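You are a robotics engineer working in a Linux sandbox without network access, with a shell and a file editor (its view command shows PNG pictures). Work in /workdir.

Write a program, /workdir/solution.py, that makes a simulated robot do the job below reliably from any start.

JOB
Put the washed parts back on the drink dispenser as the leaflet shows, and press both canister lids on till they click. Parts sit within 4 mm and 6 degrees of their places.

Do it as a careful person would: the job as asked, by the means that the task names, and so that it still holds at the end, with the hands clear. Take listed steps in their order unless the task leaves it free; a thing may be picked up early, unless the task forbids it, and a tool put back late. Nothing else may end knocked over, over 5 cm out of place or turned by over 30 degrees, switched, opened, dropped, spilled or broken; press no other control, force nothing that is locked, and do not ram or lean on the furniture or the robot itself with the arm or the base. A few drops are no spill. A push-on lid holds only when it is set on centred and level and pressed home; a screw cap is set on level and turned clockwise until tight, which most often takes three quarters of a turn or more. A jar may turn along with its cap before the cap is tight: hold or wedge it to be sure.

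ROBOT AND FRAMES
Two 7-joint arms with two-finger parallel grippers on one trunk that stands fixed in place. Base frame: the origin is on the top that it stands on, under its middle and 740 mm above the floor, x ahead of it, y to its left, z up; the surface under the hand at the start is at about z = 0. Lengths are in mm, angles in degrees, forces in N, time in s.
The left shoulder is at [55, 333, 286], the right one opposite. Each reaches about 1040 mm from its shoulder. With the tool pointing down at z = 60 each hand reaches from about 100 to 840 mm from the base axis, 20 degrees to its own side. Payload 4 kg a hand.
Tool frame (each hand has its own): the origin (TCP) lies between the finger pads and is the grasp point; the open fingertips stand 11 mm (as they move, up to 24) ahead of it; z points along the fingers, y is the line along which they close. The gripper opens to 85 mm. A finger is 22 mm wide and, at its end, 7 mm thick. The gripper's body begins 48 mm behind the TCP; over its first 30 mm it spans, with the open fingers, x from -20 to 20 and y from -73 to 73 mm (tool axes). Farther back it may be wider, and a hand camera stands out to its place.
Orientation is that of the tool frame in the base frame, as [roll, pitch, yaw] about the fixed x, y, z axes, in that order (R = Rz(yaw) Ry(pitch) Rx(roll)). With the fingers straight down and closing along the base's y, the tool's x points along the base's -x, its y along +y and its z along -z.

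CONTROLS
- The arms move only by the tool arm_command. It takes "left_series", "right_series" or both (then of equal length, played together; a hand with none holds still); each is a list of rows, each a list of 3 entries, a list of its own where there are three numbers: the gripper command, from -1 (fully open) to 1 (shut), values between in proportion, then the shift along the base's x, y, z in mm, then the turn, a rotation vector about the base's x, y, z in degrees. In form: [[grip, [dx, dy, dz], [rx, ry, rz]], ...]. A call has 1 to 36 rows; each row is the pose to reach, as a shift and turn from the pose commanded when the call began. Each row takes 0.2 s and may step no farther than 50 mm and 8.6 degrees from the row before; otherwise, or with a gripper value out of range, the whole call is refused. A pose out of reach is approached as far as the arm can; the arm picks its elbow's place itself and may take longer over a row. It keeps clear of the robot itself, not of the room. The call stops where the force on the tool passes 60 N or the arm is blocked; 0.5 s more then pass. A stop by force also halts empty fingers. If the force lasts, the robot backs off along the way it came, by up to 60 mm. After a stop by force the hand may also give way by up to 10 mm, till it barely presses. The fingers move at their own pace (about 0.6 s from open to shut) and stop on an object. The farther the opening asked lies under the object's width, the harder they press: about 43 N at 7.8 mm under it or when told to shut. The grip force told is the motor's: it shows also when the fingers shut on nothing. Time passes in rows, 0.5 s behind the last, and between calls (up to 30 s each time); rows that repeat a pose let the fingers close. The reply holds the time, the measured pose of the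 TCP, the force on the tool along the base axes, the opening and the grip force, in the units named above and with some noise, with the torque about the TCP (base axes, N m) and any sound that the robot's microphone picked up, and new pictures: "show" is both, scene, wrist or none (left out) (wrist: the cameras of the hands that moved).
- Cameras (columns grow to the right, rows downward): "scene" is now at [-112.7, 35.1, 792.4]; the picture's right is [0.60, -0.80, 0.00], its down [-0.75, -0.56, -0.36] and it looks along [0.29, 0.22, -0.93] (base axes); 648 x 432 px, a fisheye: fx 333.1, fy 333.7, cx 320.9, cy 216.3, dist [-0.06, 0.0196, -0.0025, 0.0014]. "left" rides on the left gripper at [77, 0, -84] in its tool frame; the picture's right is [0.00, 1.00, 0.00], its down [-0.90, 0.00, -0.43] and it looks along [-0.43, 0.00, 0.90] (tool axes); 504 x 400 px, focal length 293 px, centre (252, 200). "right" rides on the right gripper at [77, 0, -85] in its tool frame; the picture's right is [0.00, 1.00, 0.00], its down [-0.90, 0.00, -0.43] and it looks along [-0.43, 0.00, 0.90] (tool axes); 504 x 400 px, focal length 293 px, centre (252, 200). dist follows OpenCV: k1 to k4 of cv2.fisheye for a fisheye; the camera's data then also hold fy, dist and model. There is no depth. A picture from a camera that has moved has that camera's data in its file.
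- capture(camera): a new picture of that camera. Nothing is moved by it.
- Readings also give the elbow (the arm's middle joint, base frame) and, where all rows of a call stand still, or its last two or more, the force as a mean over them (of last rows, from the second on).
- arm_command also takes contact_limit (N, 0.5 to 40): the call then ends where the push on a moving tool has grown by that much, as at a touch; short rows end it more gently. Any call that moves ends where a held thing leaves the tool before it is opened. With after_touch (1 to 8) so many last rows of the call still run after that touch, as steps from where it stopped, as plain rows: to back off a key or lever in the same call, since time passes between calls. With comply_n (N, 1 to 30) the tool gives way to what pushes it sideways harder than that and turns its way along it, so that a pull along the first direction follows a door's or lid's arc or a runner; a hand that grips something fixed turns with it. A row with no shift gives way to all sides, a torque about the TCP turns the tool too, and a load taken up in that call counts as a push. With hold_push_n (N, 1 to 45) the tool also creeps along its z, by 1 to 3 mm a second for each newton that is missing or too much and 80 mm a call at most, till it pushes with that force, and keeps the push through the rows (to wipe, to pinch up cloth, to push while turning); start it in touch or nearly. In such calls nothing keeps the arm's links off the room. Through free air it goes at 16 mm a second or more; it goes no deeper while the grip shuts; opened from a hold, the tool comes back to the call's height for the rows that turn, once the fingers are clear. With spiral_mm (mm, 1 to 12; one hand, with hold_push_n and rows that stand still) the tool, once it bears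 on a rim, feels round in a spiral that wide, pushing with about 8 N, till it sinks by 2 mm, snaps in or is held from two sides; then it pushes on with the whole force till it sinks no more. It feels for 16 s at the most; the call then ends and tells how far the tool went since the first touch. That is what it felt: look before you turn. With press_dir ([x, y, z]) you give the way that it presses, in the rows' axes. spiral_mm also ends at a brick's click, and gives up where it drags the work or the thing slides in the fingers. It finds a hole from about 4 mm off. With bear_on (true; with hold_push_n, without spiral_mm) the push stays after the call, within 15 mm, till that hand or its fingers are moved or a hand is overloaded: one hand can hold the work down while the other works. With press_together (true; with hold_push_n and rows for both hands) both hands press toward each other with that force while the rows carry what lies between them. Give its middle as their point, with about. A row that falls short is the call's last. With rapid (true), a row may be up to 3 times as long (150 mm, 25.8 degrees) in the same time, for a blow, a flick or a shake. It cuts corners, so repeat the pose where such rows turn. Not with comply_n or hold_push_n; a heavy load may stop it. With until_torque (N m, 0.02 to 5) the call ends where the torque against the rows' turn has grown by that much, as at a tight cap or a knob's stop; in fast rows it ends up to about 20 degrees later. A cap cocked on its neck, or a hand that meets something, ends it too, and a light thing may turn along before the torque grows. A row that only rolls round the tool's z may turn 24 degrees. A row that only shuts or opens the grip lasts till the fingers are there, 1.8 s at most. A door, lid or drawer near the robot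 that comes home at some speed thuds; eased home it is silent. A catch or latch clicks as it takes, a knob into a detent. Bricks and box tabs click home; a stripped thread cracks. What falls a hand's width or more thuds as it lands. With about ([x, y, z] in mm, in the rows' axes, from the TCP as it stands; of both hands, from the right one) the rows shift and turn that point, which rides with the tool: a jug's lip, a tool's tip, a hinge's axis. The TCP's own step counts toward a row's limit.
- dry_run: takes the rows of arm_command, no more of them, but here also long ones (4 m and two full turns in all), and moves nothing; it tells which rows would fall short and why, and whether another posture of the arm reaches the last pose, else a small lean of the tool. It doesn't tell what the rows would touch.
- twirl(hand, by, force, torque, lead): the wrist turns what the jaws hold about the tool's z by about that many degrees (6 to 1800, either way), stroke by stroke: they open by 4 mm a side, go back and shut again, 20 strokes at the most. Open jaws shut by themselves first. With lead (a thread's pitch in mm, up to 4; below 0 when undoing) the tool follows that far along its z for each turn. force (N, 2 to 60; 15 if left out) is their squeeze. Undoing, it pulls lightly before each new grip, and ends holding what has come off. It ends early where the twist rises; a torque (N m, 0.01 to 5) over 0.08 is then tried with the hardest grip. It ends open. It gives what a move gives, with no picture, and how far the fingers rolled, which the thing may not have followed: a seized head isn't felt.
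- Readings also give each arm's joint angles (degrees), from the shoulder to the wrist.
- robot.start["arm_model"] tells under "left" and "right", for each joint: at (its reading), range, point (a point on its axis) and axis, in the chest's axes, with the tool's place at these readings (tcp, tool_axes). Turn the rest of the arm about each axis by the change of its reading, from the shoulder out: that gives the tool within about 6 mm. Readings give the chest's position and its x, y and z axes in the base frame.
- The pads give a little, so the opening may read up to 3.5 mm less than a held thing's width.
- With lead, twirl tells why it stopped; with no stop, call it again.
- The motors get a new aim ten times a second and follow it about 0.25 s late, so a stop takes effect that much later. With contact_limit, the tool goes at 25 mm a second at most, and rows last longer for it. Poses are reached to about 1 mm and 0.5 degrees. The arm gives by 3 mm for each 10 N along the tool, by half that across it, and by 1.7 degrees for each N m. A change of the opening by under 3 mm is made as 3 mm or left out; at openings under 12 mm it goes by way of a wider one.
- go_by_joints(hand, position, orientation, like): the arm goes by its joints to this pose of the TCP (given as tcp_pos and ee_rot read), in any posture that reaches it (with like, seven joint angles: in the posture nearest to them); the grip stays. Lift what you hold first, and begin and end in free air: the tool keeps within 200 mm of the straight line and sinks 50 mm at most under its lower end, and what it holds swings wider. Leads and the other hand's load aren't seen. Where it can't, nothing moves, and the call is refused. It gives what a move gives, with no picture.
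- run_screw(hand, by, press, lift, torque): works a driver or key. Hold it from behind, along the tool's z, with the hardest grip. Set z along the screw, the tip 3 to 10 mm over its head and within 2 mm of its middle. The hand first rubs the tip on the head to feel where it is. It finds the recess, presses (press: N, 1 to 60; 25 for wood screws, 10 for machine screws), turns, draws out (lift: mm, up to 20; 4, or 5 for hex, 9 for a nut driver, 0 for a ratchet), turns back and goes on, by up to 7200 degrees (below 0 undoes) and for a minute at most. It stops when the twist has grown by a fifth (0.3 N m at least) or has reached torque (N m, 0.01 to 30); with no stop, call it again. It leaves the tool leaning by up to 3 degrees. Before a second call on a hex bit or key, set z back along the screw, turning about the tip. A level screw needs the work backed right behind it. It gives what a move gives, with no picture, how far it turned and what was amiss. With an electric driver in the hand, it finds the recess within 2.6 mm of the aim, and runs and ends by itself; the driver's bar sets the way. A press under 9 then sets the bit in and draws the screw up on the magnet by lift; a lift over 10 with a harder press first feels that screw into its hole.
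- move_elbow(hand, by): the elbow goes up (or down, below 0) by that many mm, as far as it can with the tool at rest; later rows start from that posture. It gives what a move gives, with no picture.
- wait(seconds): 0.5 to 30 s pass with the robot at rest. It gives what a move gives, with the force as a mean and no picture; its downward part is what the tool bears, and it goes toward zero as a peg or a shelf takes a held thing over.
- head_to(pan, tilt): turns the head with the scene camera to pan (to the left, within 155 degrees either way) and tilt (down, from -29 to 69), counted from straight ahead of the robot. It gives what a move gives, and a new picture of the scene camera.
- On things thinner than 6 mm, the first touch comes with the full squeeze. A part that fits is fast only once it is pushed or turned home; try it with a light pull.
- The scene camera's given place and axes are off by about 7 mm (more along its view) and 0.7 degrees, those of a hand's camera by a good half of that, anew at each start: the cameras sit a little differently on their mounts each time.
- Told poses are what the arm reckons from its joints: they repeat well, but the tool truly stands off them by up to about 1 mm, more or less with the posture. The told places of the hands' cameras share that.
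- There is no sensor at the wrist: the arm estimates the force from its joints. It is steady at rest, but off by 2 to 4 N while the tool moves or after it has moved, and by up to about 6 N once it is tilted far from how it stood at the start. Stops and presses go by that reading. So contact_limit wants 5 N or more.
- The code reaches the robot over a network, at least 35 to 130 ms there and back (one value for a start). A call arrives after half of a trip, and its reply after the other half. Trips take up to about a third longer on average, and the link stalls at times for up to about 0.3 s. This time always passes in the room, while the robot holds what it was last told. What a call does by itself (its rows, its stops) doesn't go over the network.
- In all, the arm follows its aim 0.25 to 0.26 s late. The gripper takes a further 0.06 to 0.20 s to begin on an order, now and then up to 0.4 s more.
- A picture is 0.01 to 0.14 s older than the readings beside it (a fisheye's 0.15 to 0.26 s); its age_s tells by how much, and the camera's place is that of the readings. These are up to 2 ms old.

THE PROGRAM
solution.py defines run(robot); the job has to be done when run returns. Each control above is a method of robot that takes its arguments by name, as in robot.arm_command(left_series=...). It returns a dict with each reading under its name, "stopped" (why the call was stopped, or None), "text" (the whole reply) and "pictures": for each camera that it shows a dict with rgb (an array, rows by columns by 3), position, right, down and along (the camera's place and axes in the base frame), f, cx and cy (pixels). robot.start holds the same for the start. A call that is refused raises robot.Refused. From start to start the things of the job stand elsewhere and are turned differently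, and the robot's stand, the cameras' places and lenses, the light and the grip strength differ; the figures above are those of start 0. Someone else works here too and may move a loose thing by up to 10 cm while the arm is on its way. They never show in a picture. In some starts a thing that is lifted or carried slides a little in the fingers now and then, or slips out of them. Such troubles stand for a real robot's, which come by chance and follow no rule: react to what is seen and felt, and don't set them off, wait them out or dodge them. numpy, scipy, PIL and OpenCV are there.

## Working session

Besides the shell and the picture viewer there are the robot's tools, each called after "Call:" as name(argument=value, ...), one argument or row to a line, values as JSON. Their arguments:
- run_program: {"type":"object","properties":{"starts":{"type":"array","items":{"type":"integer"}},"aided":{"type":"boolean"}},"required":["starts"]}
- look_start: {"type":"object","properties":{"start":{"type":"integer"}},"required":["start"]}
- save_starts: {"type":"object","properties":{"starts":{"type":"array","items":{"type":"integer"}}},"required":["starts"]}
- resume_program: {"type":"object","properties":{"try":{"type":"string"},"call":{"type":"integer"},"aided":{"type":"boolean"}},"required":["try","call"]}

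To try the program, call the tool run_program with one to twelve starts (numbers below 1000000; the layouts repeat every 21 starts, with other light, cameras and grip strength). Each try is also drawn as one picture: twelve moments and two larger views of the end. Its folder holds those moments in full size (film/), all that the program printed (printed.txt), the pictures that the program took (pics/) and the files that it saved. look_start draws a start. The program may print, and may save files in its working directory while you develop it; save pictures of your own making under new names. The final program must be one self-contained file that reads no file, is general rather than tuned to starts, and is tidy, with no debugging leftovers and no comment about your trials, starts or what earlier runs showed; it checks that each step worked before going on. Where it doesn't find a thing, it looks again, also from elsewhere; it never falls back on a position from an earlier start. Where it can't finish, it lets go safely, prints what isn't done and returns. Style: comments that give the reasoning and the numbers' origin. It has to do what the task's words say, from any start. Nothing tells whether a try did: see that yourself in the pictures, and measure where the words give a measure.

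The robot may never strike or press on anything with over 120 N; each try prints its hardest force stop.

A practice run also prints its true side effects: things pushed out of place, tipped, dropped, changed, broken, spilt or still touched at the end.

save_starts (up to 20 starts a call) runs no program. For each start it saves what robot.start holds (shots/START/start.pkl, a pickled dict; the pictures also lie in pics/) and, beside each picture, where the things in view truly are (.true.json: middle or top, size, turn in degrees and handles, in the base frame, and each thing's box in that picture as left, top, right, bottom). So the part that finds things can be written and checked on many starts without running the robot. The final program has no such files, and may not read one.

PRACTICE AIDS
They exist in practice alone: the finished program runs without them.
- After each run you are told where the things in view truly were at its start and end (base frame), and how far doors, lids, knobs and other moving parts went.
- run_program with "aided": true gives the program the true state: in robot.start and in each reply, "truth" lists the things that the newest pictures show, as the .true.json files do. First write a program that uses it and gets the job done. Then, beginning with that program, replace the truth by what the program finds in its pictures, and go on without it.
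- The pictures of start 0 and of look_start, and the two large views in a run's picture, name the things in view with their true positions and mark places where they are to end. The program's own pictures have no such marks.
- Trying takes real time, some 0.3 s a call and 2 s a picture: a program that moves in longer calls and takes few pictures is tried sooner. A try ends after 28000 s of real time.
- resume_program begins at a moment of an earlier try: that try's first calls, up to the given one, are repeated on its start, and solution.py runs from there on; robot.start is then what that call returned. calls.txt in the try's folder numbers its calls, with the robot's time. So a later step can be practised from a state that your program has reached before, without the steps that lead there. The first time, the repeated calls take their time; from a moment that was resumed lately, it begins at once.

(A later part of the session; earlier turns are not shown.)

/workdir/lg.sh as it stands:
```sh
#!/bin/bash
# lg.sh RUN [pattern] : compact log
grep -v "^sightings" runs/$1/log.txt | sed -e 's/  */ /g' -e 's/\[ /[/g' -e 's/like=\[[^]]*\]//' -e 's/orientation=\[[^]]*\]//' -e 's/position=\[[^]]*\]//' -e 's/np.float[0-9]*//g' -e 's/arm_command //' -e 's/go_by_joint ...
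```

```bash
cd /workdir && cat src/g_find.py
```

```text
# ---------------------------------------------------------------------------------- finding things

ON_COUNTER = [4, 4, 0, 0, 0, 3]  # the freedom of a thing that stands on the counter

LEANS = nudge([(x, y, z, a, b, 0) for x in range(-6, 7, 3) for y in range(-6, 7, 3) for z in range(-12, 13, 4)
               for a in range(-24, 25, 6) for b in range(-24, 25, 6)])  # how a fallen part may lie off the level


class Scout:
    """Finds the dispenser, the leaflet and the parts, and learns how the cameras sit."""

    MOUNT_FREEDOM = [2, 2, 2, 0.4, 0.4, 0.4]

    def __init__(self, body):
        self.body, self.room = body, body.room
        pictures = body.robot.start["pictures"]
        self.views = [body.view(pictures[hand.side], hand) for hand in body.hands]
        self.scenes = [body.view(pictures["scene"])]
        self.pad_sights = [self.sight_pads(hand, pictures[hand.side]) for hand in body.hands]

    def sight_pads(self, hand, picture):
        """The pads' place is known exactly, so their picture shows how the hand's camera is shifted."""
        thing, view = pads(hand.width, hand.tool), View(picture, told_pose(picture), hand.mount, np.zeros((0, 4)))
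        points, tangents, _ = view.edges(thing)
        _, normals, scale = view.trace(thing.T, points, tangents)
        across, along = np.arange(-11.0, 12), np.arange(-27, 28, 1.5)  # it is least sure along its view
        shifts = np.array(list(itertools.product(across, across, along)))
        pixels = view.lens(apply(inv(view.told) @ thing.T, points) - shifts[:, None])
        scores = (sample(blur(view.lines, 1.5), pixels) * doubled(normals) * scale[:, None]).sum((1, 2))
        hand.mount.T = at(*shifts[scores.argmax()])
        fit([(thing, view)], {hand.mount: self.MOUNT_FREEDOM}, [3, 2, 2, 1.5, 1.5, 1])
        return thing, view

    def dispenser_guesses(self, view):
        """Likely poses of the dispenser round the largest red patch; its tower looks alike from both sides."""
        red, green, blue = np.moveaxis(view.colour, -1, 0)
        reddish = (red - green > 0.3) & (np.abs(green - blue) < (red - green) / 2)
        ticks = np.arange(-1100.0, 1101, 20)
        grid = np.stack(np.meshgrid(ticks, ticks, [120], indexing="ij"), -1)[:, :, 0]
        patch = cv2.blur(sample(reddish.astype(np.float32), view.project(grid)) * view.shows(grid), (9, 9))
        if patch.max() < 0.2:
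            return []
        centre = grid[np.unravel_index(patch.argmax(), patch.shape)][:2]
        return [T @ flip for _, T in candidates(view, DISPENSER.shape, np.eye(4), range(0, 360, 6), centre, 140, 5, 2)
                for flip in (np.eye(4), at(0, 110, 0, 180))]

    def dispenser_in(self, view, guess):
        """How much a picture speaks for the dispenser near a pose, and its best fit there."""
        if view.support(Thing(DISPENSER, guess))[1] < 0.1:
            return 0, guess
        yaws = yaw_of(guess) + np.arange(-4, 5, 2)
        thing = Thing(DISPENSER, candidates(view, DISPENSER.shape, np.eye(4), yaws, guess[:2, 3], 28, 4, 1)[0][1])
        fit([(thing, view)], {thing: [10, 10, 6, 1, 1, 4]}, [4, 3, 3, 2, 2, 1.5])
        amount = len(view.edges(thing)[0]) / len(DISPENSER.shape.points)
        return (view.support(thing)[0] - 0.25) * amount, at(*thing.T[:2, 3], 0, yaw_of(thing.T))  # 0.25 is chance

    def turn_head(self, pan, tilt):
        reply = self.body.order("head_to", pan=float(np.clip(pan, -150, 150)), tilt=float(np.clip(tilt, 30, 68)))
        self.scenes.append(self.body.view(reply["pictures"]["scene"]))
        return self.scenes[-1]

    def swing_arms(self):
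        """Turns each arm outward, high above the counter, as it may be hiding something."""
        for hand in self.body.hands:
            spots = self.body.parking(hand, max(hand.q[0] - 25, -130))
            self.body.park(hand, spots[hand.arm.forward(spots)[0][:, 2, 3] > 400])

    def find_dispenser(self):
        views = self.views + self.scenes
        for pan in (60, 0, -60, None):
            verdicts = [[self.dispenser_in(view, guess) for view in views]
                        for guess in itertools.chain(*map(self.dispenser_guesses, views))]
            best = max(verdicts, key=lambda verdict: sum(worth for worth, _ in verdict), default=[(0, None)])
            worth, T = max(best, key=lambda item: item[0])
            if worth > 0.08:
                self.room.dispenser = Thing(DISPENSER, T, np.eye(4))
                self.room.things = [self.room.dispenser]
                return
            if pan is not None:
                self.swing_arms()
                views = [self.turn_head(pan, 55)] + [self.body.look(hand) for hand in self.body.hands]
        raise Trouble("the dispenser is not to be seen")

    def leaflet_in(self, view):
        """The best fit of a sheet that faces the front and is full of print, with its worth."""
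        D, found = self.room.dispenser, [(0, None)]
        sheet = np.array(list(itertools.product(range(-190, 191, 10), range(-130, 131, 10), [0])))
        yaws = yaw_of(D.T) + np.arange(-30, 31, 3)
        for centre in apply(D.T, np.array([(x, 330, 0) for x in (-320, 0, 320)])):
            for _, T in candidates(view, LEAFLET.shape, EASEL, yaws, centre[:2], 170, 8, 3):
                thing = Thing(LEAFLET, T)
                fit([(thing, view)], {thing: [10, 6, 10, 1, 3, 3]}, [4, 3, 3, 2, 2, 1.5], [D])
                support, share = view.support(thing, [D])
                face = apply(thing.T, sheet)
                face = face[view.shows(face)]
                eye = apply(inv(thing.T), view.eye)[0]  # seen edge-on, any long line would pass for a sheet
                if share > 0.6 and len(face) and eye[2] > 0.2 * norm(eye) and not thing.overlaps(D):
                    found.append((support * norm(sample(view.lines, view.project(face)[None]), axis=2).mean(), thing))
        return max(found, key=lambda item: item[0])

    def find_leaflet(self):
        """The leaflet's easel is only an obstacle; the head camera shows it whole unless an arm is in front."""
        x, y, _ = apply(self.room.dispenser.T, np.array([150, 250, 0]))[0] - HEAD_POST[-1, :3]
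        for turn in range(5):
            view = self.turn_head(np.degrees(np.arctan2(y, x)), 50) if turn else self.scenes[0]
            if view.support(self.room.dispenser)[1] > 0.3:
                fit([(self.room.dispenser, view)], {view.mount: [5, 5, 8, 0.6, 0.6, 0.6]}, [4, 3, 3, 2, 2, 1.5])
            worth, thing = self.leaflet_in(view)
            if worth > 0.08:
                sights = [(thing, view) for view in [view] + self.views if view.support(thing)[1] > 0.2]
                fit(sights, {thing: [10, 6, 10, 1, 2, 2]}, [6, 4, 4, 3, 2, 2], self.room.things)
                self.room.things.append(thing)
                return
            if turn:
                self.swing_arms()

    def sightings(self, view, kinds, centres, reach, known):
        """Parts that the picture bears out on the counter round some centres, each with its worth."""
        found = []
        for kind, centre in itertools.product(kinds, centres):
            for score, T in candidates(view, kind.shape, np.eye(4), kind.yaws, centre[:2], reach, 3, 3):
                thing = Thing(kind, T)
                if score > 0.12 and view.support(thing, known)[1] > 0.55 and view.has_colour(thing, known):
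                    fit([(thing, view)], {thing: ON_COUNTER}, [3, 2, 1.5, 1], known)
                    settle(thing, [view], known)
                    support, share = view.support(thing, known)
                    if support > kind.least and not any(map(thing.overlaps, known)):
                        found.append(((support - kind.least) * share ** 2 * len(kind.shape.points) ** 0.5, thing))
        return found

    def missing(self, things):
        """The kinds of which `things` has too few, once for each missing part."""
        kinds = [kind for kind, _ in STEPS]
        for thing in things:
            if thing.kind in kinds:
                kinds.remove(thing.kind)
        return kinds

    def outlooks(self, spots):
        """Postures to look down from, each with its hand and the spots that it should show."""
        found = []
        for hand, view in zip(self.body.hands, self.views):
            q = self.room.waypoints(hand, (315, 390), (-144, -72, 0, 72, 144))
            q = q[(self.room.gaps(hand, q, [OPEN]) >= GATE).all(1)]
            for posture, camera in zip(q, hand.arm.forward(q)[0] @ hand.sight):
                local = apply(inv(camera), spots)  # the fingers fill the picture's lower corners
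                shown = (np.abs(view.lens(local) - view.centre + [0, 30]) < view.centre - [35, 65]).all(1)
                found.append((hand, posture, shown & self.plain_from(camera[:3, 3], spots)))
        return found

    def plain_from(self, eye, spots):
        """Which spots are near enough to an eye for small parts to show, and not behind the dispenser."""
        into = inv(self.room.dispenser.T)
        behind = DISPENSER.shape.hides(apply(into, spots), apply(into, eye)[0], 15)
        return (norm(spots - eye, axis=1) < 600) & ~behind

    def tour(self, views, centre=None):
        """Yields pictures of the counter, each with the spots it shows: of all of it, or from a centre outward."""
        D = self.room.dispenser
        spots = np.array(list(itertools.product(range(-620, 661, 40), range(-300, 341, 40), [10])), float)
        spots = spots[DISPENSER.shape.distance(spots) > 30]
        if centre is not None:  # what fell may also lie in the dispenser, or on it
            spots = np.r_[spots, [(x, y, 40 if y < 0 else 200) for x in range(-60, 61, 40) for y in range(-70, 91, 40)]]
        spots = apply(D.T, spots)
        feet = np.array([(0, 0, 0)] + [hand.arm.shoulder for hand in self.body.hands])
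        spots = spots[norm((spots[:, None] - feet)[..., :2], axis=2).min(1) > 90]
        want = np.ones(len(spots)) if centre is None else 0.001 + np.exp(-norm(spots[:, :2] - centre[:2], axis=1) / 60)
        outlooks, views = self.outlooks(spots), list(views)
        for _ in range(24):
            if not views:
                worth = [want[shown].sum() / (5000 + np.abs(q - hand.q) @ LEVERS) for hand, q, shown in outlooks]
                hand, q, shown = outlooks.pop(int(np.argmax(worth)))
                want[shown] *= 0.5
                try:
                    self.body.travel(hand, q)
                except Trouble:
                    continue
                self.body.grip(hand, OPEN)
                views.append(self.body.look(hand))
            view = views.pop(0)
            shown = view.shows(spots, 20) & self.plain_from(view.eye, spots)
            want[shown] *= 0.2
            yield view, spots[shown]

    def survey(self, views=()):
        """Looks over the counter till no part is missing; faint sightings count only after many pictures."""
        D, known, sightings, seen, surest = self.room.dispenser, list(self.room.things), [], [], 0
        tiles = apply(D.T, np.array(list(itertools.product(range(-545, 601, 187), range(-250, 321, 187), [10]))))
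        wanted = self.missing(known)
        for view, spots in self.tour(views):
            seen.append(view)
            worth, T = self.dispenser_in(view, D.T) if len(known) == 1 else (0, None)
            if worth > max(surest, 0.06):  # a hand's camera places the dispenser better than the head's
                surest, D.T = worth, T
            centres = [tile for tile in tiles if (norm(spots - tile, axis=1) < 150).any()]
            sightings += self.sightings(view, dict.fromkeys(wanted), centres, 96, known)
            things, sure = list(known), list(known)
            for worth, thing in sorted(sightings, key=lambda item: -item[0]):
                if thing.kind in self.missing(things) and not any(map(thing.overlaps, things)):
                    things.append(thing)
                    sure += [thing] * int(worth > 3 - 0.2 * len(seen))
            self.room.things, wanted = things, self.missing(sure)
            if not wanted:
                break
        return seen

    def possible(self, thing):
        """Whether a part can rest as it seems to: on the counter or on something, and not inside anything."""
        things, lowest = self.room.things, apply(thing.T, thing.shape.hull)[:, 2].min()
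        twin = any(other.kind is thing.kind and norm((other.T - thing.T)[:3, 3]) < 15 for other in things)
        borne = lowest < 10 or any(thing.overlaps(other, 12) for other in things)
        return borne and lowest > -4 and not twin and not any(thing.overlaps(other, -6) for other in things)

    def borne_out(self, thing, views, freedom):
        """Fits a part to the pictures that show it. Gives its spare support, or -1 where it can't be."""
        things, kind = self.room.things, thing.kind
        views = [view for view in views if view.support(thing, things)[1] > 0.4]
        fit([(thing, view) for view in views], {thing: freedom}, [6, 4, 3, 2, 1.5, 1.5], things)
        settle(thing, views, things)
        supports = np.array([view.support(thing, things) for view in views])
        if len(views) < 2 or supports[:, 1].min() < 0.3 or not any(view.has_colour(thing, things) for view in views):
            return -1
        spare = np.average(supports[:, 0], weights=supports[:, 1]) - kind.least
        if spare < -0.05 or not self.possible(thing):
            return -1
        # Edges of other things that show where it would hide them speak against it.
        shining = sum(view.evidence(other, things) - view.evidence(other, [*things, thing])
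                      for view in views for other in things if thing.overlaps(other, 100))
        return spare - max(shining, 0) / sum(view.agreement(thing, things)[1].sum() for view in views)

    def fallen_in(self, view, views, kind, centre, reach, levels):
        """The best fit, to two or more pictures, of what one suggests: a part that may lean or lie on any side."""
        things, found = self.room.things, [(0, None)]
        for level, rest in itertools.product(levels, kind.rests):
            level_rest = abs(rest[2, 2]) > 0.99  # upright or upside down
            yaws = kind.yaws if level_rest else range(0, 360, 8)
            for score, T in candidates(view, kind.shape, at(z=level) @ rest, yaws, centre[:2], reach, 3, 3):
                flat, free = Thing(kind, T), Thing(kind, T)
                if score > 0.08 and view.support(flat, things)[1] > 0.4:
                    locate(view, free, things, [3] * 6, [(T @ LEANS, [3] * 6, 0)])
                    worth = self.borne_out(free, views, [6] * 6)
                    if free.T[2, 2] > 0.9 and not any(free.overlaps(other, 8) for other in things):
                        free.T = at(*free.T[:2, 3], 0, yaw_of(free.T))  # there is nothing for it to lean on
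                        worth = self.borne_out(free, views, ON_COUNTER)
                    found.append((worth, free))
                    if level_rest and level == 0:  # a free fit always gains a little, so it has to be clearly better
                        found.append((self.borne_out(flat, views, ON_COUNTER) + 0.05, flat))
        return max(found, key=lambda item: item[0])

    def levels_under(self, place, seat):
        """The heights at which a part may come to rest that falls from a place."""
        levels = {0, 28}  # the counter and the low parts
        for thing in self.room.things:
            if thing.shape.distance(apply(inv(thing.T), np.r_[place[:2], thing.T[2, 3]]))[0] < 40:
                if thing.kind is DISPENSER:
                    levels |= {12, 133, 165, round(seat[2, 3])}  # its foot, bridge and tower, and the part's seat
                elif thing.shape is CANISTER:
                    levels.add(round(thing.T[2, 3]) + 90)
        return levels

    def recover(self, lost, seat):
        """Looks for a part that fell or was moved, from where it last was outward; gives it unless it stood far off."""
        kind, place = lost.kind, lost.T[:3, 3]
        hand = min(self.body.hands, key=lambda hand: norm(hand.tool[:3, 3] - place))
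        views, found, levels = [], [(0, None)], self.levels_under(place, seat)
        for view, _ in itertools.islice(self.tour([self.body.look(hand)], place), 6):
            views.append(view)
            self.refresh(view)
            found += [self.fallen_in(view, views, kind, place, 150, levels) for view in views[-2:] if len(views) > 1]
            worth, thing = max(found, key=lambda item: item[0])
            if worth > 0.22 - 0.035 * len(views):
                self.room.things.append(thing)
                return thing
        missing = self.missing(self.room.things).count(kind)
        views += self.survey()
        for view in views * (self.missing(self.room.things).count(kind) == missing):  # it may have rolled far
            along = view.camera[:3, 2]
            worth, thing = self.fallen_in(view, views, kind, view.eye - along * view.eye[2] / along[2], 240, [0])
            if worth > 0.08:
                self.room.things.append(thing)
                return thing
        return None

    def calibrate(self):
        """Fits the hand cameras' mounts and all things together, to every picture taken so far."""
        things = self.room.things
        sights = [(thing, view) for thing in things for view in self.views
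                  if np.prod(view.support(thing, things)) > 0.4 * thing.kind.least]
        freedom = {thing: ON_COUNTER for thing in things}
        freedom.update({hand.mount: self.MOUNT_FREEDOM for hand in self.body.hands})
        fit(sights + self.pad_sights, freedom, [4, 3, 3, 2, 2, 1.5, 1.5, 1, 1], things)
        for thing in things:
            settle(thing, [view for seen, view in sights if seen is thing], things)

    def find_all(self):
        self.find_dispenser()
        self.views = self.survey(self.views)
        self.calibrate()
        self.find_leaflet()
        self.room.floor = 0

    def refresh(self, view, wanted=None):
        """Measures the loose parts in a close picture anew, and tells whether the wanted one is in sight."""
        things, seen = self.room.things, False
        for thing in things:
            if thing.kind.takes and thing.loose and (thing is wanted or view.support(thing, things)[1] > 0.7):
                others = [other for other in things if other is not thing]
                trial = Thing(thing.kind, thing.T)
                fit([(trial, view)], {trial: ON_COUNTER}, [6, 4, 3, 2, 1.5, 1.5], others)
                least = thing.kind.least * (0.7 if thing is wanted else 1)  # it may show only in part
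                found = [trial] if view.support(trial, others)[0] > least else []
                if not found or thing is wanted:  # it may have been moved by a hand's width
                    found += [new for _, new in self.sightings(view, [thing.kind], [thing.T[:, 3]], 110, others)]
                if found:
                    thing.T = max(found, key=lambda new: view.evidence(new, others)).T
                    seen |= thing is wanted
        return seen
```

```bash
cd /workdir && cat src/z_dev.py; ./lg.sh 051_start218 | cut -c1-200 | head -80
```

```text
import pickle, time, os
np.set_printoptions(precision=1, suppress=True, linewidth=200)
LOG = open('log.txt', 'w')
def log(*a): LOG.write(' '.join(map(str, a)).replace('np.float64', '').replace('array', '').replace('([', '[').replace('])', ']') + '\n'); LOG.flush()
class Spy:
    def __init__(s, robot):
        s._r = robot; s.start = robot.start; s.Refused = robot.Refused; s.n = 0; s.truth = robot.start.get('truth'); s.t0 = time.time()
    def __getattr__(s, name):
        def call(**k):
            short = {a: (f'{len(v)} rows to {v[-1][0]:.2f} {np.array(v[-1][1])} {np.array(v[-1][2])}' if a.endswith('series') else np.array(v) if isinstance(v, list) else v) for a, v in k.items() if a != 'show'}
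            try: r = getattr(s._r, name)(**k)
            except s.Refused as e:
                log('  REFUSED', name, short, e); raise
            s.n += 1
            h = k.get('hand') or ('left' if 'left_series' in k else 'right' if 'right_series' in k else None)
            log(f'  #{s.n} {time.time()-s.t0:.0f}s t={r.get("time")}', name, *[f'{a}={v}' for a, v in short.items()], *(['->', np.array(r[h + '_tcp_pos']), 'q', np.array(r[h + '_joint angles']).round(), 'w', r[h + '_gripper_width'], 'F', np.array(r[h + '_wrist_force'])] if h else []), r.get('stopped') or '', *re.findall('heard:.*', r['text']))
            if r.get('pictures'): s.truth = r.get('truth')
            s.last = r
            return r
        return call
_view = Body.view
NV = [0]
def view(self, picture, hand=None):
    v = _view(self, picture, hand); v.n = NV[0]; NV[0] += 1
    side = [hand.side if hand else 'scene']
    pickle.dump(dict(picture=picture, told=v.told, side=side[0], mount=v.mount.T, balls=v.balls, fingers=hand and (hand.width, v.fingers[0].T), truth=self.robot.truth, things=[(t.kind.name, t.T, t.seat) for t in self.room.things],
                     grasp=hand and hand.grasp and tuple(hand.grasp), hands=[(h.side, h.q, h.tool, h.width, h.load and (h.load.kind.name, h.load.T)) for h in self.hands]), open(f'v{v.n:03d}.pkl', 'wb'))
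    log('  view', v.n, side[0], v.eye)
    return v
Body.view = view
_print = print
def print(*a, **k):
    if 'file' in k: return _print(*a, **k)
    log('>>', *a)
def true_pose(t):
    T = at(*t['centre'][:2], t.get('foot_top_z', [0])[0], t['yaw'])
    return T @ at(0, 27) if t['name'] in ('cocoa canister', 'malt canister') else T
def versus(robot, thing, T=None):
    T = thing.T if T is None else T
    c = [t for t in robot.truth or [] if t['name'].endswith(thing.kind.name)]
    if not c: return None
    t = min(c, key=lambda t: norm(true_pose(t)[:3, 3] - T[:3, 3]))
    return difference(thing.kind.nearest_turn(true_pose(t), T), T)[[0, 1, 2, 5]], t['tilt']
def wrap(cls, name, after):
    f = getattr(cls, name)
    def g(self, *a, **k):
        t0 = time.time(); r = f(self, *a, **k); after(self, r, time.time() - t0, *a); return r
    setattr(cls, name, g)
wrap(Scout, 'leaflet_in', lambda s, r, dt, *a: log('leaflet', r[0], r[1] and r[1].T[:3, 3]))
wrap(Scout, 'sightings', lambda s, r, dt, *a: log(f'sightings {dt:.1f}s', [(t.kind.name.split()[-1], round(float(w), 1), t.T[:2, 3].round().tolist()) for w, t in r]))
wrap(Scout, 'find_all', lambda s, r, dt: log('FOUND', *[f'\n   {t.kind.name} {t.T[:3, 3]} {yaw_of(t.T):.1f}' for t in s.room.things], *[difference(np.eye(4), h.mount.T).round(2).tolist() for h in s.body.hands]))
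wrap(Scout, 'refresh', lambda s, r, dt, v, t=None: t and log(f'refresh {dt:.1f}s', r, t.kind.name, t.T[:3, 3], np.array(v.support(t, s.room.things)).round(2).tolist(), versus(s.body.robot, t)))
wrap(Job, 'plan', lambda s, r, dt, *a: r and log(f'PLAN {dt:.1f}s', r and (r.hand.side, r.thing.kind.name, round(float(r.cost)), r.grasp.tool[:3, 3], r.grasp.tool[:3, 2].round(2).tolist(), r.take.joints[0], r.put.joints[0])))
wrap(Job, 'preview', lambda s, r, dt, p, b: log('preview', *[(t.kind.name.split()[-1], (versus(s.body.robot, t) or [0])[0]) for t in b]))
wrap(Job, 'measure', lambda s, r, dt, h, b=(): log(f'measure {dt:.1f}s in hand', inv(h.load.T)[:3, 3], Rotation.from_matrix(h.load.T[:3, :3]).as_euler('zxy', degrees=True), 'err', versus(s.body.robot, h.load, h.tool @ h.load.T), *[(t.kind.name.split()[-1], (versus(s.body.robot, t) or [0])[0]) for t in b]))
wrap(Job, 'inspect', lambda s, r, dt, h, t, seat: log('inspected', t.kind.name, difference(seat, inv(s.room.dispenser.T) @ t.T)))
wrap(Job, 'lower', lambda s, r, dt, *a: r or log('>> lower failed'))
_run = run
def run(robot):
    pickle.dump(robot.start, open('start.pkl', 'wb'))
    _run(Spy(robot))
wrap(Scout, 'fallen_in', lambda s, r, dt, *a: log(f'fallen {dt:.1f}s', round(float(r[0]), 2), r[1] and (r[1].T[:3, 3], r[1].T[:3, 2].round(2).tolist(), versus(s.body.robot, r[1]))))
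DROPS = {}
_take = Job.take
def take(self, plan):
    _take(self, plan)
    how = DROPS.pop(plan.thing.kind.name, None)
    if how:
        b, h = self.body, plan.hand
        if how == 'mid':
            path = self.room.route(h, plan.put.joints[-1], whole=False)
            b.travel(h, path[0] if len(path) > 1 else (h.q + path[0]) / 2)
        if how == 'put': b.travel(h, plan.put.joints[-1])
        if isinstance(how, tuple):
            T = h.tool @ pose(rot(how[0], how[1]))
            low = min(apply(T @ h.load.T, h.load.shape.hull)[:, 2].min(), (apply(T, hand_balls(85)[:, :3])[:, 2] - hand_balls(85)[:, 3]).min())
            b.glide(h, [T, shifted(T, (0, 0, min(0, how[2] - low)))], contact_limit=8)
        log('>> FORCED DROP', how, h.tool[:3, 3])
        b.grip(h, h.grasped + 12); b.grip(h, 0)
Job.take = take

# dev only: goes on from a saved state of an earlier try
def run(robot):
    d0, n, name, steps = RES[min(RES, key=lambda t: abs(t - robot.start['time']))]
    st = dict(robot.start); old = pickle.load(open(f'/workdir/runs/{d0}/start.pkl', 'rb')); st['arm_model'] = old['arm_model']
    st['pictures'] = {c: robot.capture(camera=c)['pictures'][c] for c in ('left', 'right', 'scene')}
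    spy = Spy(robot); spy.start = st; pickle.dump(st, open('start.pkl', 'wb'))
    job = Job(spy); room = job.room; room.floor = 0
    K = {k.name: k for k in [k for k, _ in STEPS] + [DISPENSER, LEAFLET]}
    for k in range(3, n + 1):
        d = pickle.load(open(f'/workdir/runs/{d0}/v{k:03d}.pkl', 'rb'))
        for h in job.body.hands:
            if h.side == d['side']: h.mount.T = d['mount']
    room.things = [Thing(K[a], T, seat) for a, T, seat in d['things']]; room.dispenser = room.things[0]
    for h in job.body.hands:
        h.opening = h.width
        if h.side == d['side']: job.body.lost = Thing(K[name], h.tool @ at(z=50))
    first = sum(t.seat is not None for t in room.things) - 1
    for s in STEPS[first:first + steps]:
        ok = job.step(*s); log('>> result', s[0].name, ok)
        if not ok: break
    job.stand_back()
RES = {675.3: ('044_start210', 99, 'powder rotor', 2), 536.2: ('044_start211', 85, 'cocoa canister', 1), 374.0: ('044_start215', 57, 'steam hood', 1),
       299.2: ('044_start216', 56, 'steam hood', 2), 237.3: ('044_start218', 32, 'bowl bridge', 1)}
 view 0 left [175.1 671.1 302.4]
 view 1 right [297.8 33.5 483.6]
 view 2 scene [-141.6 58.4 794.1]
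 #1 1s capture camera=left 
 view 3 left [178.2 668.3 294.6]
 #2 4s J left    -> [237.5 677.8 390. ] q [-62. 10. 1. 80. -0. 90. -72.] w 0.0 F [-1.5 0.5 -1.8] 
 #3 5s left 4 rows to -1.00 [0. 0. 0.] [0. 0. 0.] -> [236.8 677.7 389.9] q [-62. 10. 1. 80. -0. 90. -72.] w 85.2 F [-0.8 0.8 -1.8] 
 #4 6s capture camera=left 
 view 4 left [182.8 729. 466.1]
fallen 6.1s 0.0 None
fallen 3.8s 0.0 None
 #5 20s J left    -> [296. 793.6 389.5] q [-63. 30. 1. 51. -0. 99. 0.] w 85.2 F [-1. 0.6 1.7] 
 #6 21s capture camera=left 
 view 5 left [328.4 860.8 465.5]
fallen 3.9s 0.0 None
fallen 4.5s 0.0 None
 #7 34s J left    -> [545.6 515.9 390. ] q [-21. 30. -0. 51. 0. 100. -0.] w 85.2 F [-1.5 1.7 0.5] 
 #8 34s capture camera=left 
 view 6 left [614.9 544.2 465.8]
fallen 4.8s 0.0 None
fallen 4.0s 0.0 None
 #9 48s J left    -> [296.2 793.5 389.6] q [-64. 30. -2. 51. 1. 99. 72.] w 85.2 F [1.5 1. 1.2] 
 #10 49s capture camera=left 
 view 7 left [370.3 783.4 465.5]
fallen 4.2s 0.0 None
fallen 8.6s 0.0 None
 #11 67s J right    -> [295.6 133.7 314.5] q [63. 30. 1. 66. -0. 85. 144.] w 85.2 F [0.1 -0.4 1.1] 
 #12 67s capture camera=right 
 view 8 right [228.5 98.2 394.6]
fallen 8.6s 0.0 None
fallen 0.5s 0.0 None
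 #13 81s J right    -> [295.9 133.5 314.7] q [63. 29. 1. 66. -0. 85. 144.] w 85.2 F [0.1 -0.4 1. ] 
 #14 81s capture camera=right 
 view 9 right [228.8 98. 394.8]
 #15 83s J left    -> [296.4 793. 315.3] q [-63. 30. -1. 65. 0. 85. 72.] w 85.2 F [-0.9 0.2 1.2] 
 #16 84s capture camera=left 
 view 10 left [370.5 782.9 391.2]
 #17 86s J left    -> [545.4 516.2 315.3] q [-22. 30. -1. 65. 0. 85. 72.] w 85.2 F [-0.9 2.7 0.6] 
 #18 87s capture camera=left 
 view 11 left [593.6 459.2 391.3]
 #19 90s J left    -> [295.8 793.5 314.8] q [-64. 30. -1. 65. 1. 85. 144.] w 85.2 F [-1.2 0.3 1.7] 
 #20 90s capture camera=left 
 view 12 left [309. 720.3 391.1]
 #21 92s J right    -> [114. 187.6 314.7] q [83. 30. -2. 65. 1. 85. 143.] w 85.2 F [0.9 0. 0.1] 
 #22 93s capture camera=right 
 view 13 right [63.7 130.8 394.8]
 #23 95s J right    -> [401.8 62. 339.8] q [50. 29. 3. 62. -2. 89. 144.] w 85.2 F [-1. 0.7 1.9] 
 #24 97s J left    -> [505.3 602.8 352.3] q [-31. 30. 1. 59. -0. 92. 72.] w 85.2 F [-0.3 1. 1.9] 
 #25 99s J left    -> [580.4 330.1 389.6] q [1. 30. 1. 51. -0. 99. 0.] w 85.2 F [-1.9 2.1 1.6] 
 #26 99s capture camera=left 
 view 14 left [655.1 331. 465.5]
 #27 102s J left    -> [448. 680. 352.5] q [-40. 30. 4. 58. -2. 92. -71.] w 85.2 F [-1. 0.9 1.8] 
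 #28 104s J left    -> [114.1 847.2 314.8] q [-82. 29. 3. 66. -1. 85. -143.] w 85.2 F [-1.2 0.7 1. ] 
 #29 104s capture camera=left 
 view 15 left [65.6 790.8 391.1]
 #30 106s J left    -> [296.2 793.4 314.9] q [-64. 30. -1. 66. 0. 85. -144.] w 85.2 F [-1.9 2.1 0. ] 
 #31 107s capture camera=left 
 view 16 left [230.5 758.3 391.1]
 #32 110s J left    -> [100.3 718.3 390.5] q [-86. 11. -3. 79. 1. 90. -72.] w 85.2 F [0.8 0.3 0.5] 
 #33 110s capture camera=left 
 view 17 left [31.7 747.4 466.7]
 #34 116s J left    -> [114.1 847.4 315. ] q [-85. 30. -2. 65. 1. 85. 143.] w 85.2 F [-1.4 -0.4 0.9] 
 #35 116s capture camera=left 
 view 18 left [152.8 783.9 391.3]
 #36 123s J left    -> [447. 678.1 314.8] q [-40. 30. 4. 66. -2. 85. -143.] w 85.2 F [-1. 2.6 2.2] 
 #37 124s capture camera=left 
 view 19 left [373.2 669. 391.1]
 #38 128s J right    -> [296.4 133.3 390.1] q [63. 30. 1. 51. -0. 99. 0.] w 85.2 F [-0.2 0.7 -1.1] 
 #39 129s capture camera=right 
 view 20 right [329.7 201.5 470.2]
 #40 135s J left    -> [349.3 590.8 390.2] q [-43. 10. -0. 80. 0. 90. 72.] w 85.2 F [1.1 2.3 -1.3] 
 #41 135s capture camera=left 
 view 21 left [414.3 555. 466.6]
 #42 138s J right    -> [486. -31.7 340.2] q [35. 29. -0. 61. -0. 90. 1.] w 85.2 F [-0.1 0.1 0.5] 
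 #43 139s J left    -> [445.8 400.5 352.2] q [-12. 11. -2. 86. 0. 83. 108.] w 85.2 F [-0.8 2.2 0.5] 
 #44 140s J left    -> [423.8 190.1 314.6] q [20. 12. -2. 92. 0. 77. 144.] w 85.2 F [-0.1 0.9 4.1] 
 #45 141s capture camera=left 
 view 22 left [352.4 169.2 390.9]
 #46 143s J left    -> [510.6 414.6 319.3] q [-12. 21. -2. 78. 1. 81. 144.] w 85.2 F [-1.7 -0.3 1.4] 
 #47 144s J left    -> [446. 678.9 315. ] q [-43. 30. -1. 65. 0. 85. 144.] w 85.2 F [0.9 0.5 0.9] 
```

```bash
cd /workdir && ./lg.sh 051_start218 "^fallen|^>>|^PLAN|refresh|measure|inspected" | cut -c1-220 | tail -30; ls runs/051_start218 | head -20; ./lg.sh 051_start218 | tail -32 | cut -c1-190
```

```text
fallen 6.1s 0.0 None
fallen 3.8s 0.0 None
fallen 3.9s 0.0 None
fallen 4.5s 0.0 None
fallen 4.8s 0.0 None
fallen 4.0s 0.0 None
fallen 4.2s 0.0 None
fallen 8.6s 0.0 None
fallen 8.6s 0.0 None
fallen 0.5s 0.0 None
fallen 0.1s 0.0 None
fallen 0.1s 0.0 None
fallen 2.2s 0.2 ([55.1, 656.2, 0. ], [0.0, 0.0, 1.0], ([-0.9, -0.8, 0. , 0.4], 5))
PLAN 0.2s ('left', 'bowl bridge', 10, [0. , 0. , 35.5], [0.0, 0.0, -1.0], [-91.1, 32.1, 0. , 128.9, 0. , 19. , -93.3], [-54.8, 21.8, 0. , 109.3, -0. , 49. , -125.2])
refresh 0.2s True bowl bridge [55.1 656.8 0. ] [0.56, 0.98] ([-0.9, -0.2, 0. , 0.2], 5)
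measure 0.9s in hand [0.1 0.6 33.5] [-90.1 0.1 -177.8] err ([-1. , 0.8, 1.5, 0.1], 3) ('dispenser', [-0.9, 0.3, -0. , 0.1])
measure 0.9s in hand [0. 0.7 33.5] [-90.1 0.2 -177.8] err ([-0.2, 0.2, 0.4, -0.1], 1) ('dispenser', [-0.5, 0.1, -0. , 0.1])
measure 0.9s in hand [-0. 0.7 33.4] [-90.2 0.2 -177.8] err ([-0. , -0.3, -0.3, -0.2], 0) ('dispenser', [-0.7, 0.1, -0. , 0. ])
inspected bowl bridge [0.1 0. 0. -0. 0. -0.1]
>> result bowl bridge True
calls.txt
film
film.png
log.txt
pics
printed.txt
solution.py
start.pkl
v000.pkl
v001.pkl
v002.pkl
v003.pkl
v004.pkl
v005.pkl
v006.pkl
v007.pkl
v008.pkl
v009.pkl
v010.pkl
v011.pkl
 #72 189s left 4 rows to 0.34 [0. 0. 0.] [0. 0. 0.] -> [55.5 656. 155.6] q [-92. 15. -1. 122. 0. 44. -94.] w 27.5 F [-0.2 1.3 2.3] 
 #73 189s capture camera=left 
 view 33 left [-18.8 648.7 231.6]
refresh 0.2s True bowl bridge [55.1 656.8 0. ] [0.56, 0.98] ([-0.9, -0.2, 0. , 0.2], 5)
 #74 191s left 9 rows to 0.34 [-0.4 0.8 -96.1] [-0.2 0.1 -0.3] cl=8 -> [54.2 656.4 59.2] q [-91. 28. 1. 128. -1. 24. -92.] w 27.5 F [-1.3 0.8 2.3] 
 #75 192s capture camera=left 
 view 34 left [-19.9 650.4 135.5]
 #76 193s left 2 rows to 0.34 [1.5 0.7 -23.7] [0.3 -0.1 0.4] cl=8 -> [56. 657.3 35.6] q [-90. 32. 1. 129. -2. 19. -92.] w 27.5 F [-0.9 1.7 1.6] 
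 #77 193s capture camera=left 
 view 35 left [-18.3 650. 111.6]
 #78 194s left 4 rows to 1.00 [0. 0. 0.] [0. 0. 0.] -> [56. 657.2 35.6] q [-90. 32. 1. 129. -1. 19. -92.] w 12.0 F [-0.9 1.7 1.8] 
 #79 196s left 10 rows to 1.00 [-0.4 -0.4 119.9] [-0.2 0.1 0.1] -> [55.7 656.9 155.5] q [-88. 15. 4. 121. -1. 44. -92.] w 12.0 F [-0.6 -0.6 0.5] 
 #80 198s J left    -> [282. 650.6 216. ] q [-54. 17. 2. 105. -0. 59. -124.] w 12.0 F [0.1 2. 2.1] 
 #81 199s capture camera=left 
 view 36 left [207.7 649.1 292.3]
measure 0.9s in hand [0.1 0.6 33.5] [-90.1 0.1 -177.8] err ([-1. , 0.8, 1.5, 0.1], 3) ('dispenser', [-0.9, 0.3, -0. , 0.1])
 #82 201s left 4 rows to 1.00 [5.2 -0.5 -37.5] [-0.1 -2.3 0. ] cl=8 -> [287.5 650. 177.9] q [-55. 19. 2. 109. -3. 50. -122.] w 12.0 F [-0.4 1. 2.3] 
 #83 201s capture camera=left 
 view 37 left [210.2 648.7 251.1]
measure 0.9s in hand [0. 0.7 33.5] [-90.1 0.2 -177.8] err ([-0.2, 0.2, 0.4, -0.1], 1) ('dispenser', [-0.5, 0.1, -0. , 0.1])
 #84 204s left 8 rows to 1.00 [0.2 0.1 -22.4] [-0.3 -0. 0.2] cl=8 -> [287.4 649.8 158. ] q [-55. 21. 2. 111. -4. 47. -120.] w 12.0 F [-1.9 1.1 6.4] 
 #85 204s left 1 rows to 1.00 [-0.3 -0.3 2.5] [0. 0. 0.] -> [287.5 649.8 158.1] q [-55. 21. 2. 111. -4. 47. -120.] w 12.0 F [-1.6 1.6 3.4] 
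 #86 205s capture camera=left 
 view 38 left [209.6 649.1 230.8]
measure 0.9s in hand [-0. 0.7 33.4] [-90.2 0.2 -177.8] err ([-0. , -0.3, -0.3, -0.2], 0) ('dispenser', [-0.7, 0.1, -0. , 0. ])
 #87 206s left 4 rows to 0.58 [0. 0. 0.] [0. 0. 0.] -> [287.5 649.9 158.1] q [-55. 21. 2. 111. -4. 47. -120.] w 18.0 F [-1.6 1.8 3. ] 
 #88 207s left 5 rows to 0.58 [-6. 0. 55.3] [0. 0. 0.] -> [280.6 649.9 213.6] q [-55. 16. 3. 106. -4. 57. -120.] w 18.0 F [-1.9 1.7 1. ] 
 #89 207s capture camera=left 
 view 39 left [202.7 649.1 286.3]
inspected bowl bridge [0.1 0. 0. -0. 0. -0.1]
>> result bowl bridge True
 #90 209s J left    -> [99.9 718.3 240.3] q [-83. 15. 2. 102. -1. 63. -119.] w 18.0 F [-2.1 -0.2 1.2] 
```

```bash
cd /workdir && ./lg.sh 050_start216 "^fallen|^>>|^PLAN|refresh|inspected" | cut -c1-200 | tail -50
```

```text
fallen 3.0s 0.0 None
fallen 0.1s 0.0 None
fallen 5.5s 0.0 None
fallen 1.4s 0.0 None
fallen 3.4s 0.0 None
fallen 2.5s 0.0 None
fallen 1.7s 0.0 None
fallen 4.2s 0.0 None
fallen 4.0s 0.0 None
fallen 5.8s 0.0 None
fallen 0.1s 0.0 None
fallen 6.7s 0.0 None
PLAN 0.4s ('left', 'steam hood', 28, [2. , 0. , 31.3], [-0.21, 0.0, -0.98], [-63.9, 33.4, 0. , 131.2, -24.8, 24.2, 147.4], [-22.5, 9.2, 0. , 124.2, -5.4, 57.8, 160.7])
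refresh 0.1s True steam hood [233.2 554.1 -0. ] [0.57, 1.0] ([2.2, 1.1, -0. , 0. ], 0)
inspected steam hood [-0.6 0.1 0. -0. 0. -0. ]
>> result steam hood True
PLAN 0.4s ('left', 'steam hood', 23, [0. , 0. , 29.4], [0.0, 0.0, -1.0], [-54.7, 33.8, 0. , 126.6, 0. , 19.6, 144.7], [6.2, 0.2, 0. , 133.3, -0. , 46.5, 143.6])
refresh 0.1s True steam hood [256.3 605.4 0. ] [0.4, 1.0] ([2.3, -3.6, 0. , 0. ], 180)
>> the steam hood is not where it was
PLAN 0.5s ('left', 'steam hood', 33, [0. , 0. , 29.4], [0.0, 0.0, -1.0], [-54.7, 33.8, 0. , 126.8, 0. , 19.4, 129.7], [6.4, 0.2, 0. , 133.3, -0. , 46.5, 143.4])
refresh 0.1s True steam hood [256.3 605.8 0. ] [0.4, 1.0] ([2.3, -3.2, 0. , -0. ], 180)
>> the steam hood is not where it was
PLAN 0.4s ('left', 'steam hood', 44, [0. , 0. , 29.4], [0.0, 0.0, -1.0], [-54.6, 33.7, 0. , 126.9, 0. , 19.3, 114.6], [6.3, 0.2, 0. , 133.3, -0. , 46.5, 128.5])
refresh 0.1s True steam hood [257.1 607.1 0. ] [0.41, 1.0] ([3.1, -1.9, 0. , 0. ], 180)
>> the steam hood is not where it was
PLAN 0.4s ('left', 'steam hood', 54, [0. , 0. , 29.4], [0.0, 0.0, -1.0], [-54.6, 33.8, 0. , 126.6, 0. , 19.5, 99.6], [6.2, 0.2, 0. , 133.3, -0. , 46.5, 128.6])
refresh 0.1s True steam hood [257.5 608.2 0. ] [0.42, 1.0] ([3.5, -0.8, 0. , 0. ], 180)
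>> the steam hood is not where it was
PLAN 0.4s ('left', 'steam hood', 63, [0. , 0. , 29.4], [0.0, 0.0, -1.0], [-54.8, 33.9, 0. , 126.3, 0. , 19.8, 84.8], [6.3, 0.3, 0. , 133.2, -0. , 46.5, 128.5])
refresh 0.1s True steam hood [257.4 608.8 0. ] [0.41, 1.0] ([3.4, -0.2, 0. , -0. ], 180)
>> the steam hood is not where it was
PLAN 0.4s ('left', 'steam hood', 74, [0. , 0. , 29.4], [0.0, 0.0, -1.0], [-54.6, 34. , 0. , 126.2, 0. , 19.8, 69.6], [6.3, 0.2, 0. , 133.3, -0. , 46.5, 38.6])
refresh 0.0s True steam hood [257.7 609.3 -0. ] [0.39, 1.0] ([3.7, 0.3, -0. , -0. ], 180)
>> the steam hood is not where it was
PLAN 0.4s ('left', 'steam hood', 84, [0. , 0. , 29.4], [0.0, 0.0, -1.0], [-54.7, 34. , 0. , 126. , 0. , 20. , 54.7], [5.5, 0.3, 0. , 133.2, -0. , 46.5, 39.3])
refresh 0.0s True steam hood [257.3 610.2 -0. ] [0.39, 1.0] ([3.3, 1.2, -0. , -0. ], 180)
>> the steam hood is not where it was
PLAN 0.4s ('left', 'steam hood', 94, [0. , 0. , 29.4], [0.0, 0.0, -1.0], [-54.9, 34.1, 0. , 125.8, 0. , 20.1, 39.9], [5.5, 0.3, 0. , 133.2, -0. , 46.5, 39.4])
refresh 0.1s True steam hood [256.8 611.2 -0. ] [0.36, 1.0] ([2.8, 2.2, -0. , -0. ], 180)
>> the steam hood is not where it was
PLAN 0.4s ('left', 'steam hood', 103, [0. , 0. , 29.4], [0.0, 0.0, -1.0], [-55.1, 34.1, 0. , 125.7, 0. , 20.2, 25.1], [5.5, 0.3, 0. , 133.3, -0. , 46.5, 39.4])
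refresh 0.0s True steam hood [256. 611.9 -0. ] [0.37, 1.0] ([2. , 2.9, -0. , -0. ], 180)
>> the steam hood is not where it was
PLAN 0.4s ('left', 'steam hood', 113, [0. , 0. , 29.4], [0.0, 0.0, -1.0], [-55.3, 34.1, 0. , 125.6, 0. , 20.2, 10.3], [5.5, 0.3, 0. , 133.3, -0. , 46.5, 24.3])
refresh 0.0s True steam hood [255.4 612.4 -0. ] [0.35, 1.0] ([1.4, 3.4, -0. , 0. ], 180)
>> the steam hood is not where it was
PLAN 0.4s ('left', 'steam hood', 124, [0. , 0. , 29.4], [0.0, 0.0, -1.0], [-55.6, 34.1, 0. , 125.6, 0. , 20.2, -4.4], [5.5, 0.2, 0. , 133.3, -0. , 46.5, 9.2])
refresh 0.0s True steam hood [254.3 612.7 -0. ] [0.36, 1.0] ([0.3, 3.7, -0. , 0. ], 180)
>> the steam hood is not where it was
>> result steam hood False
```

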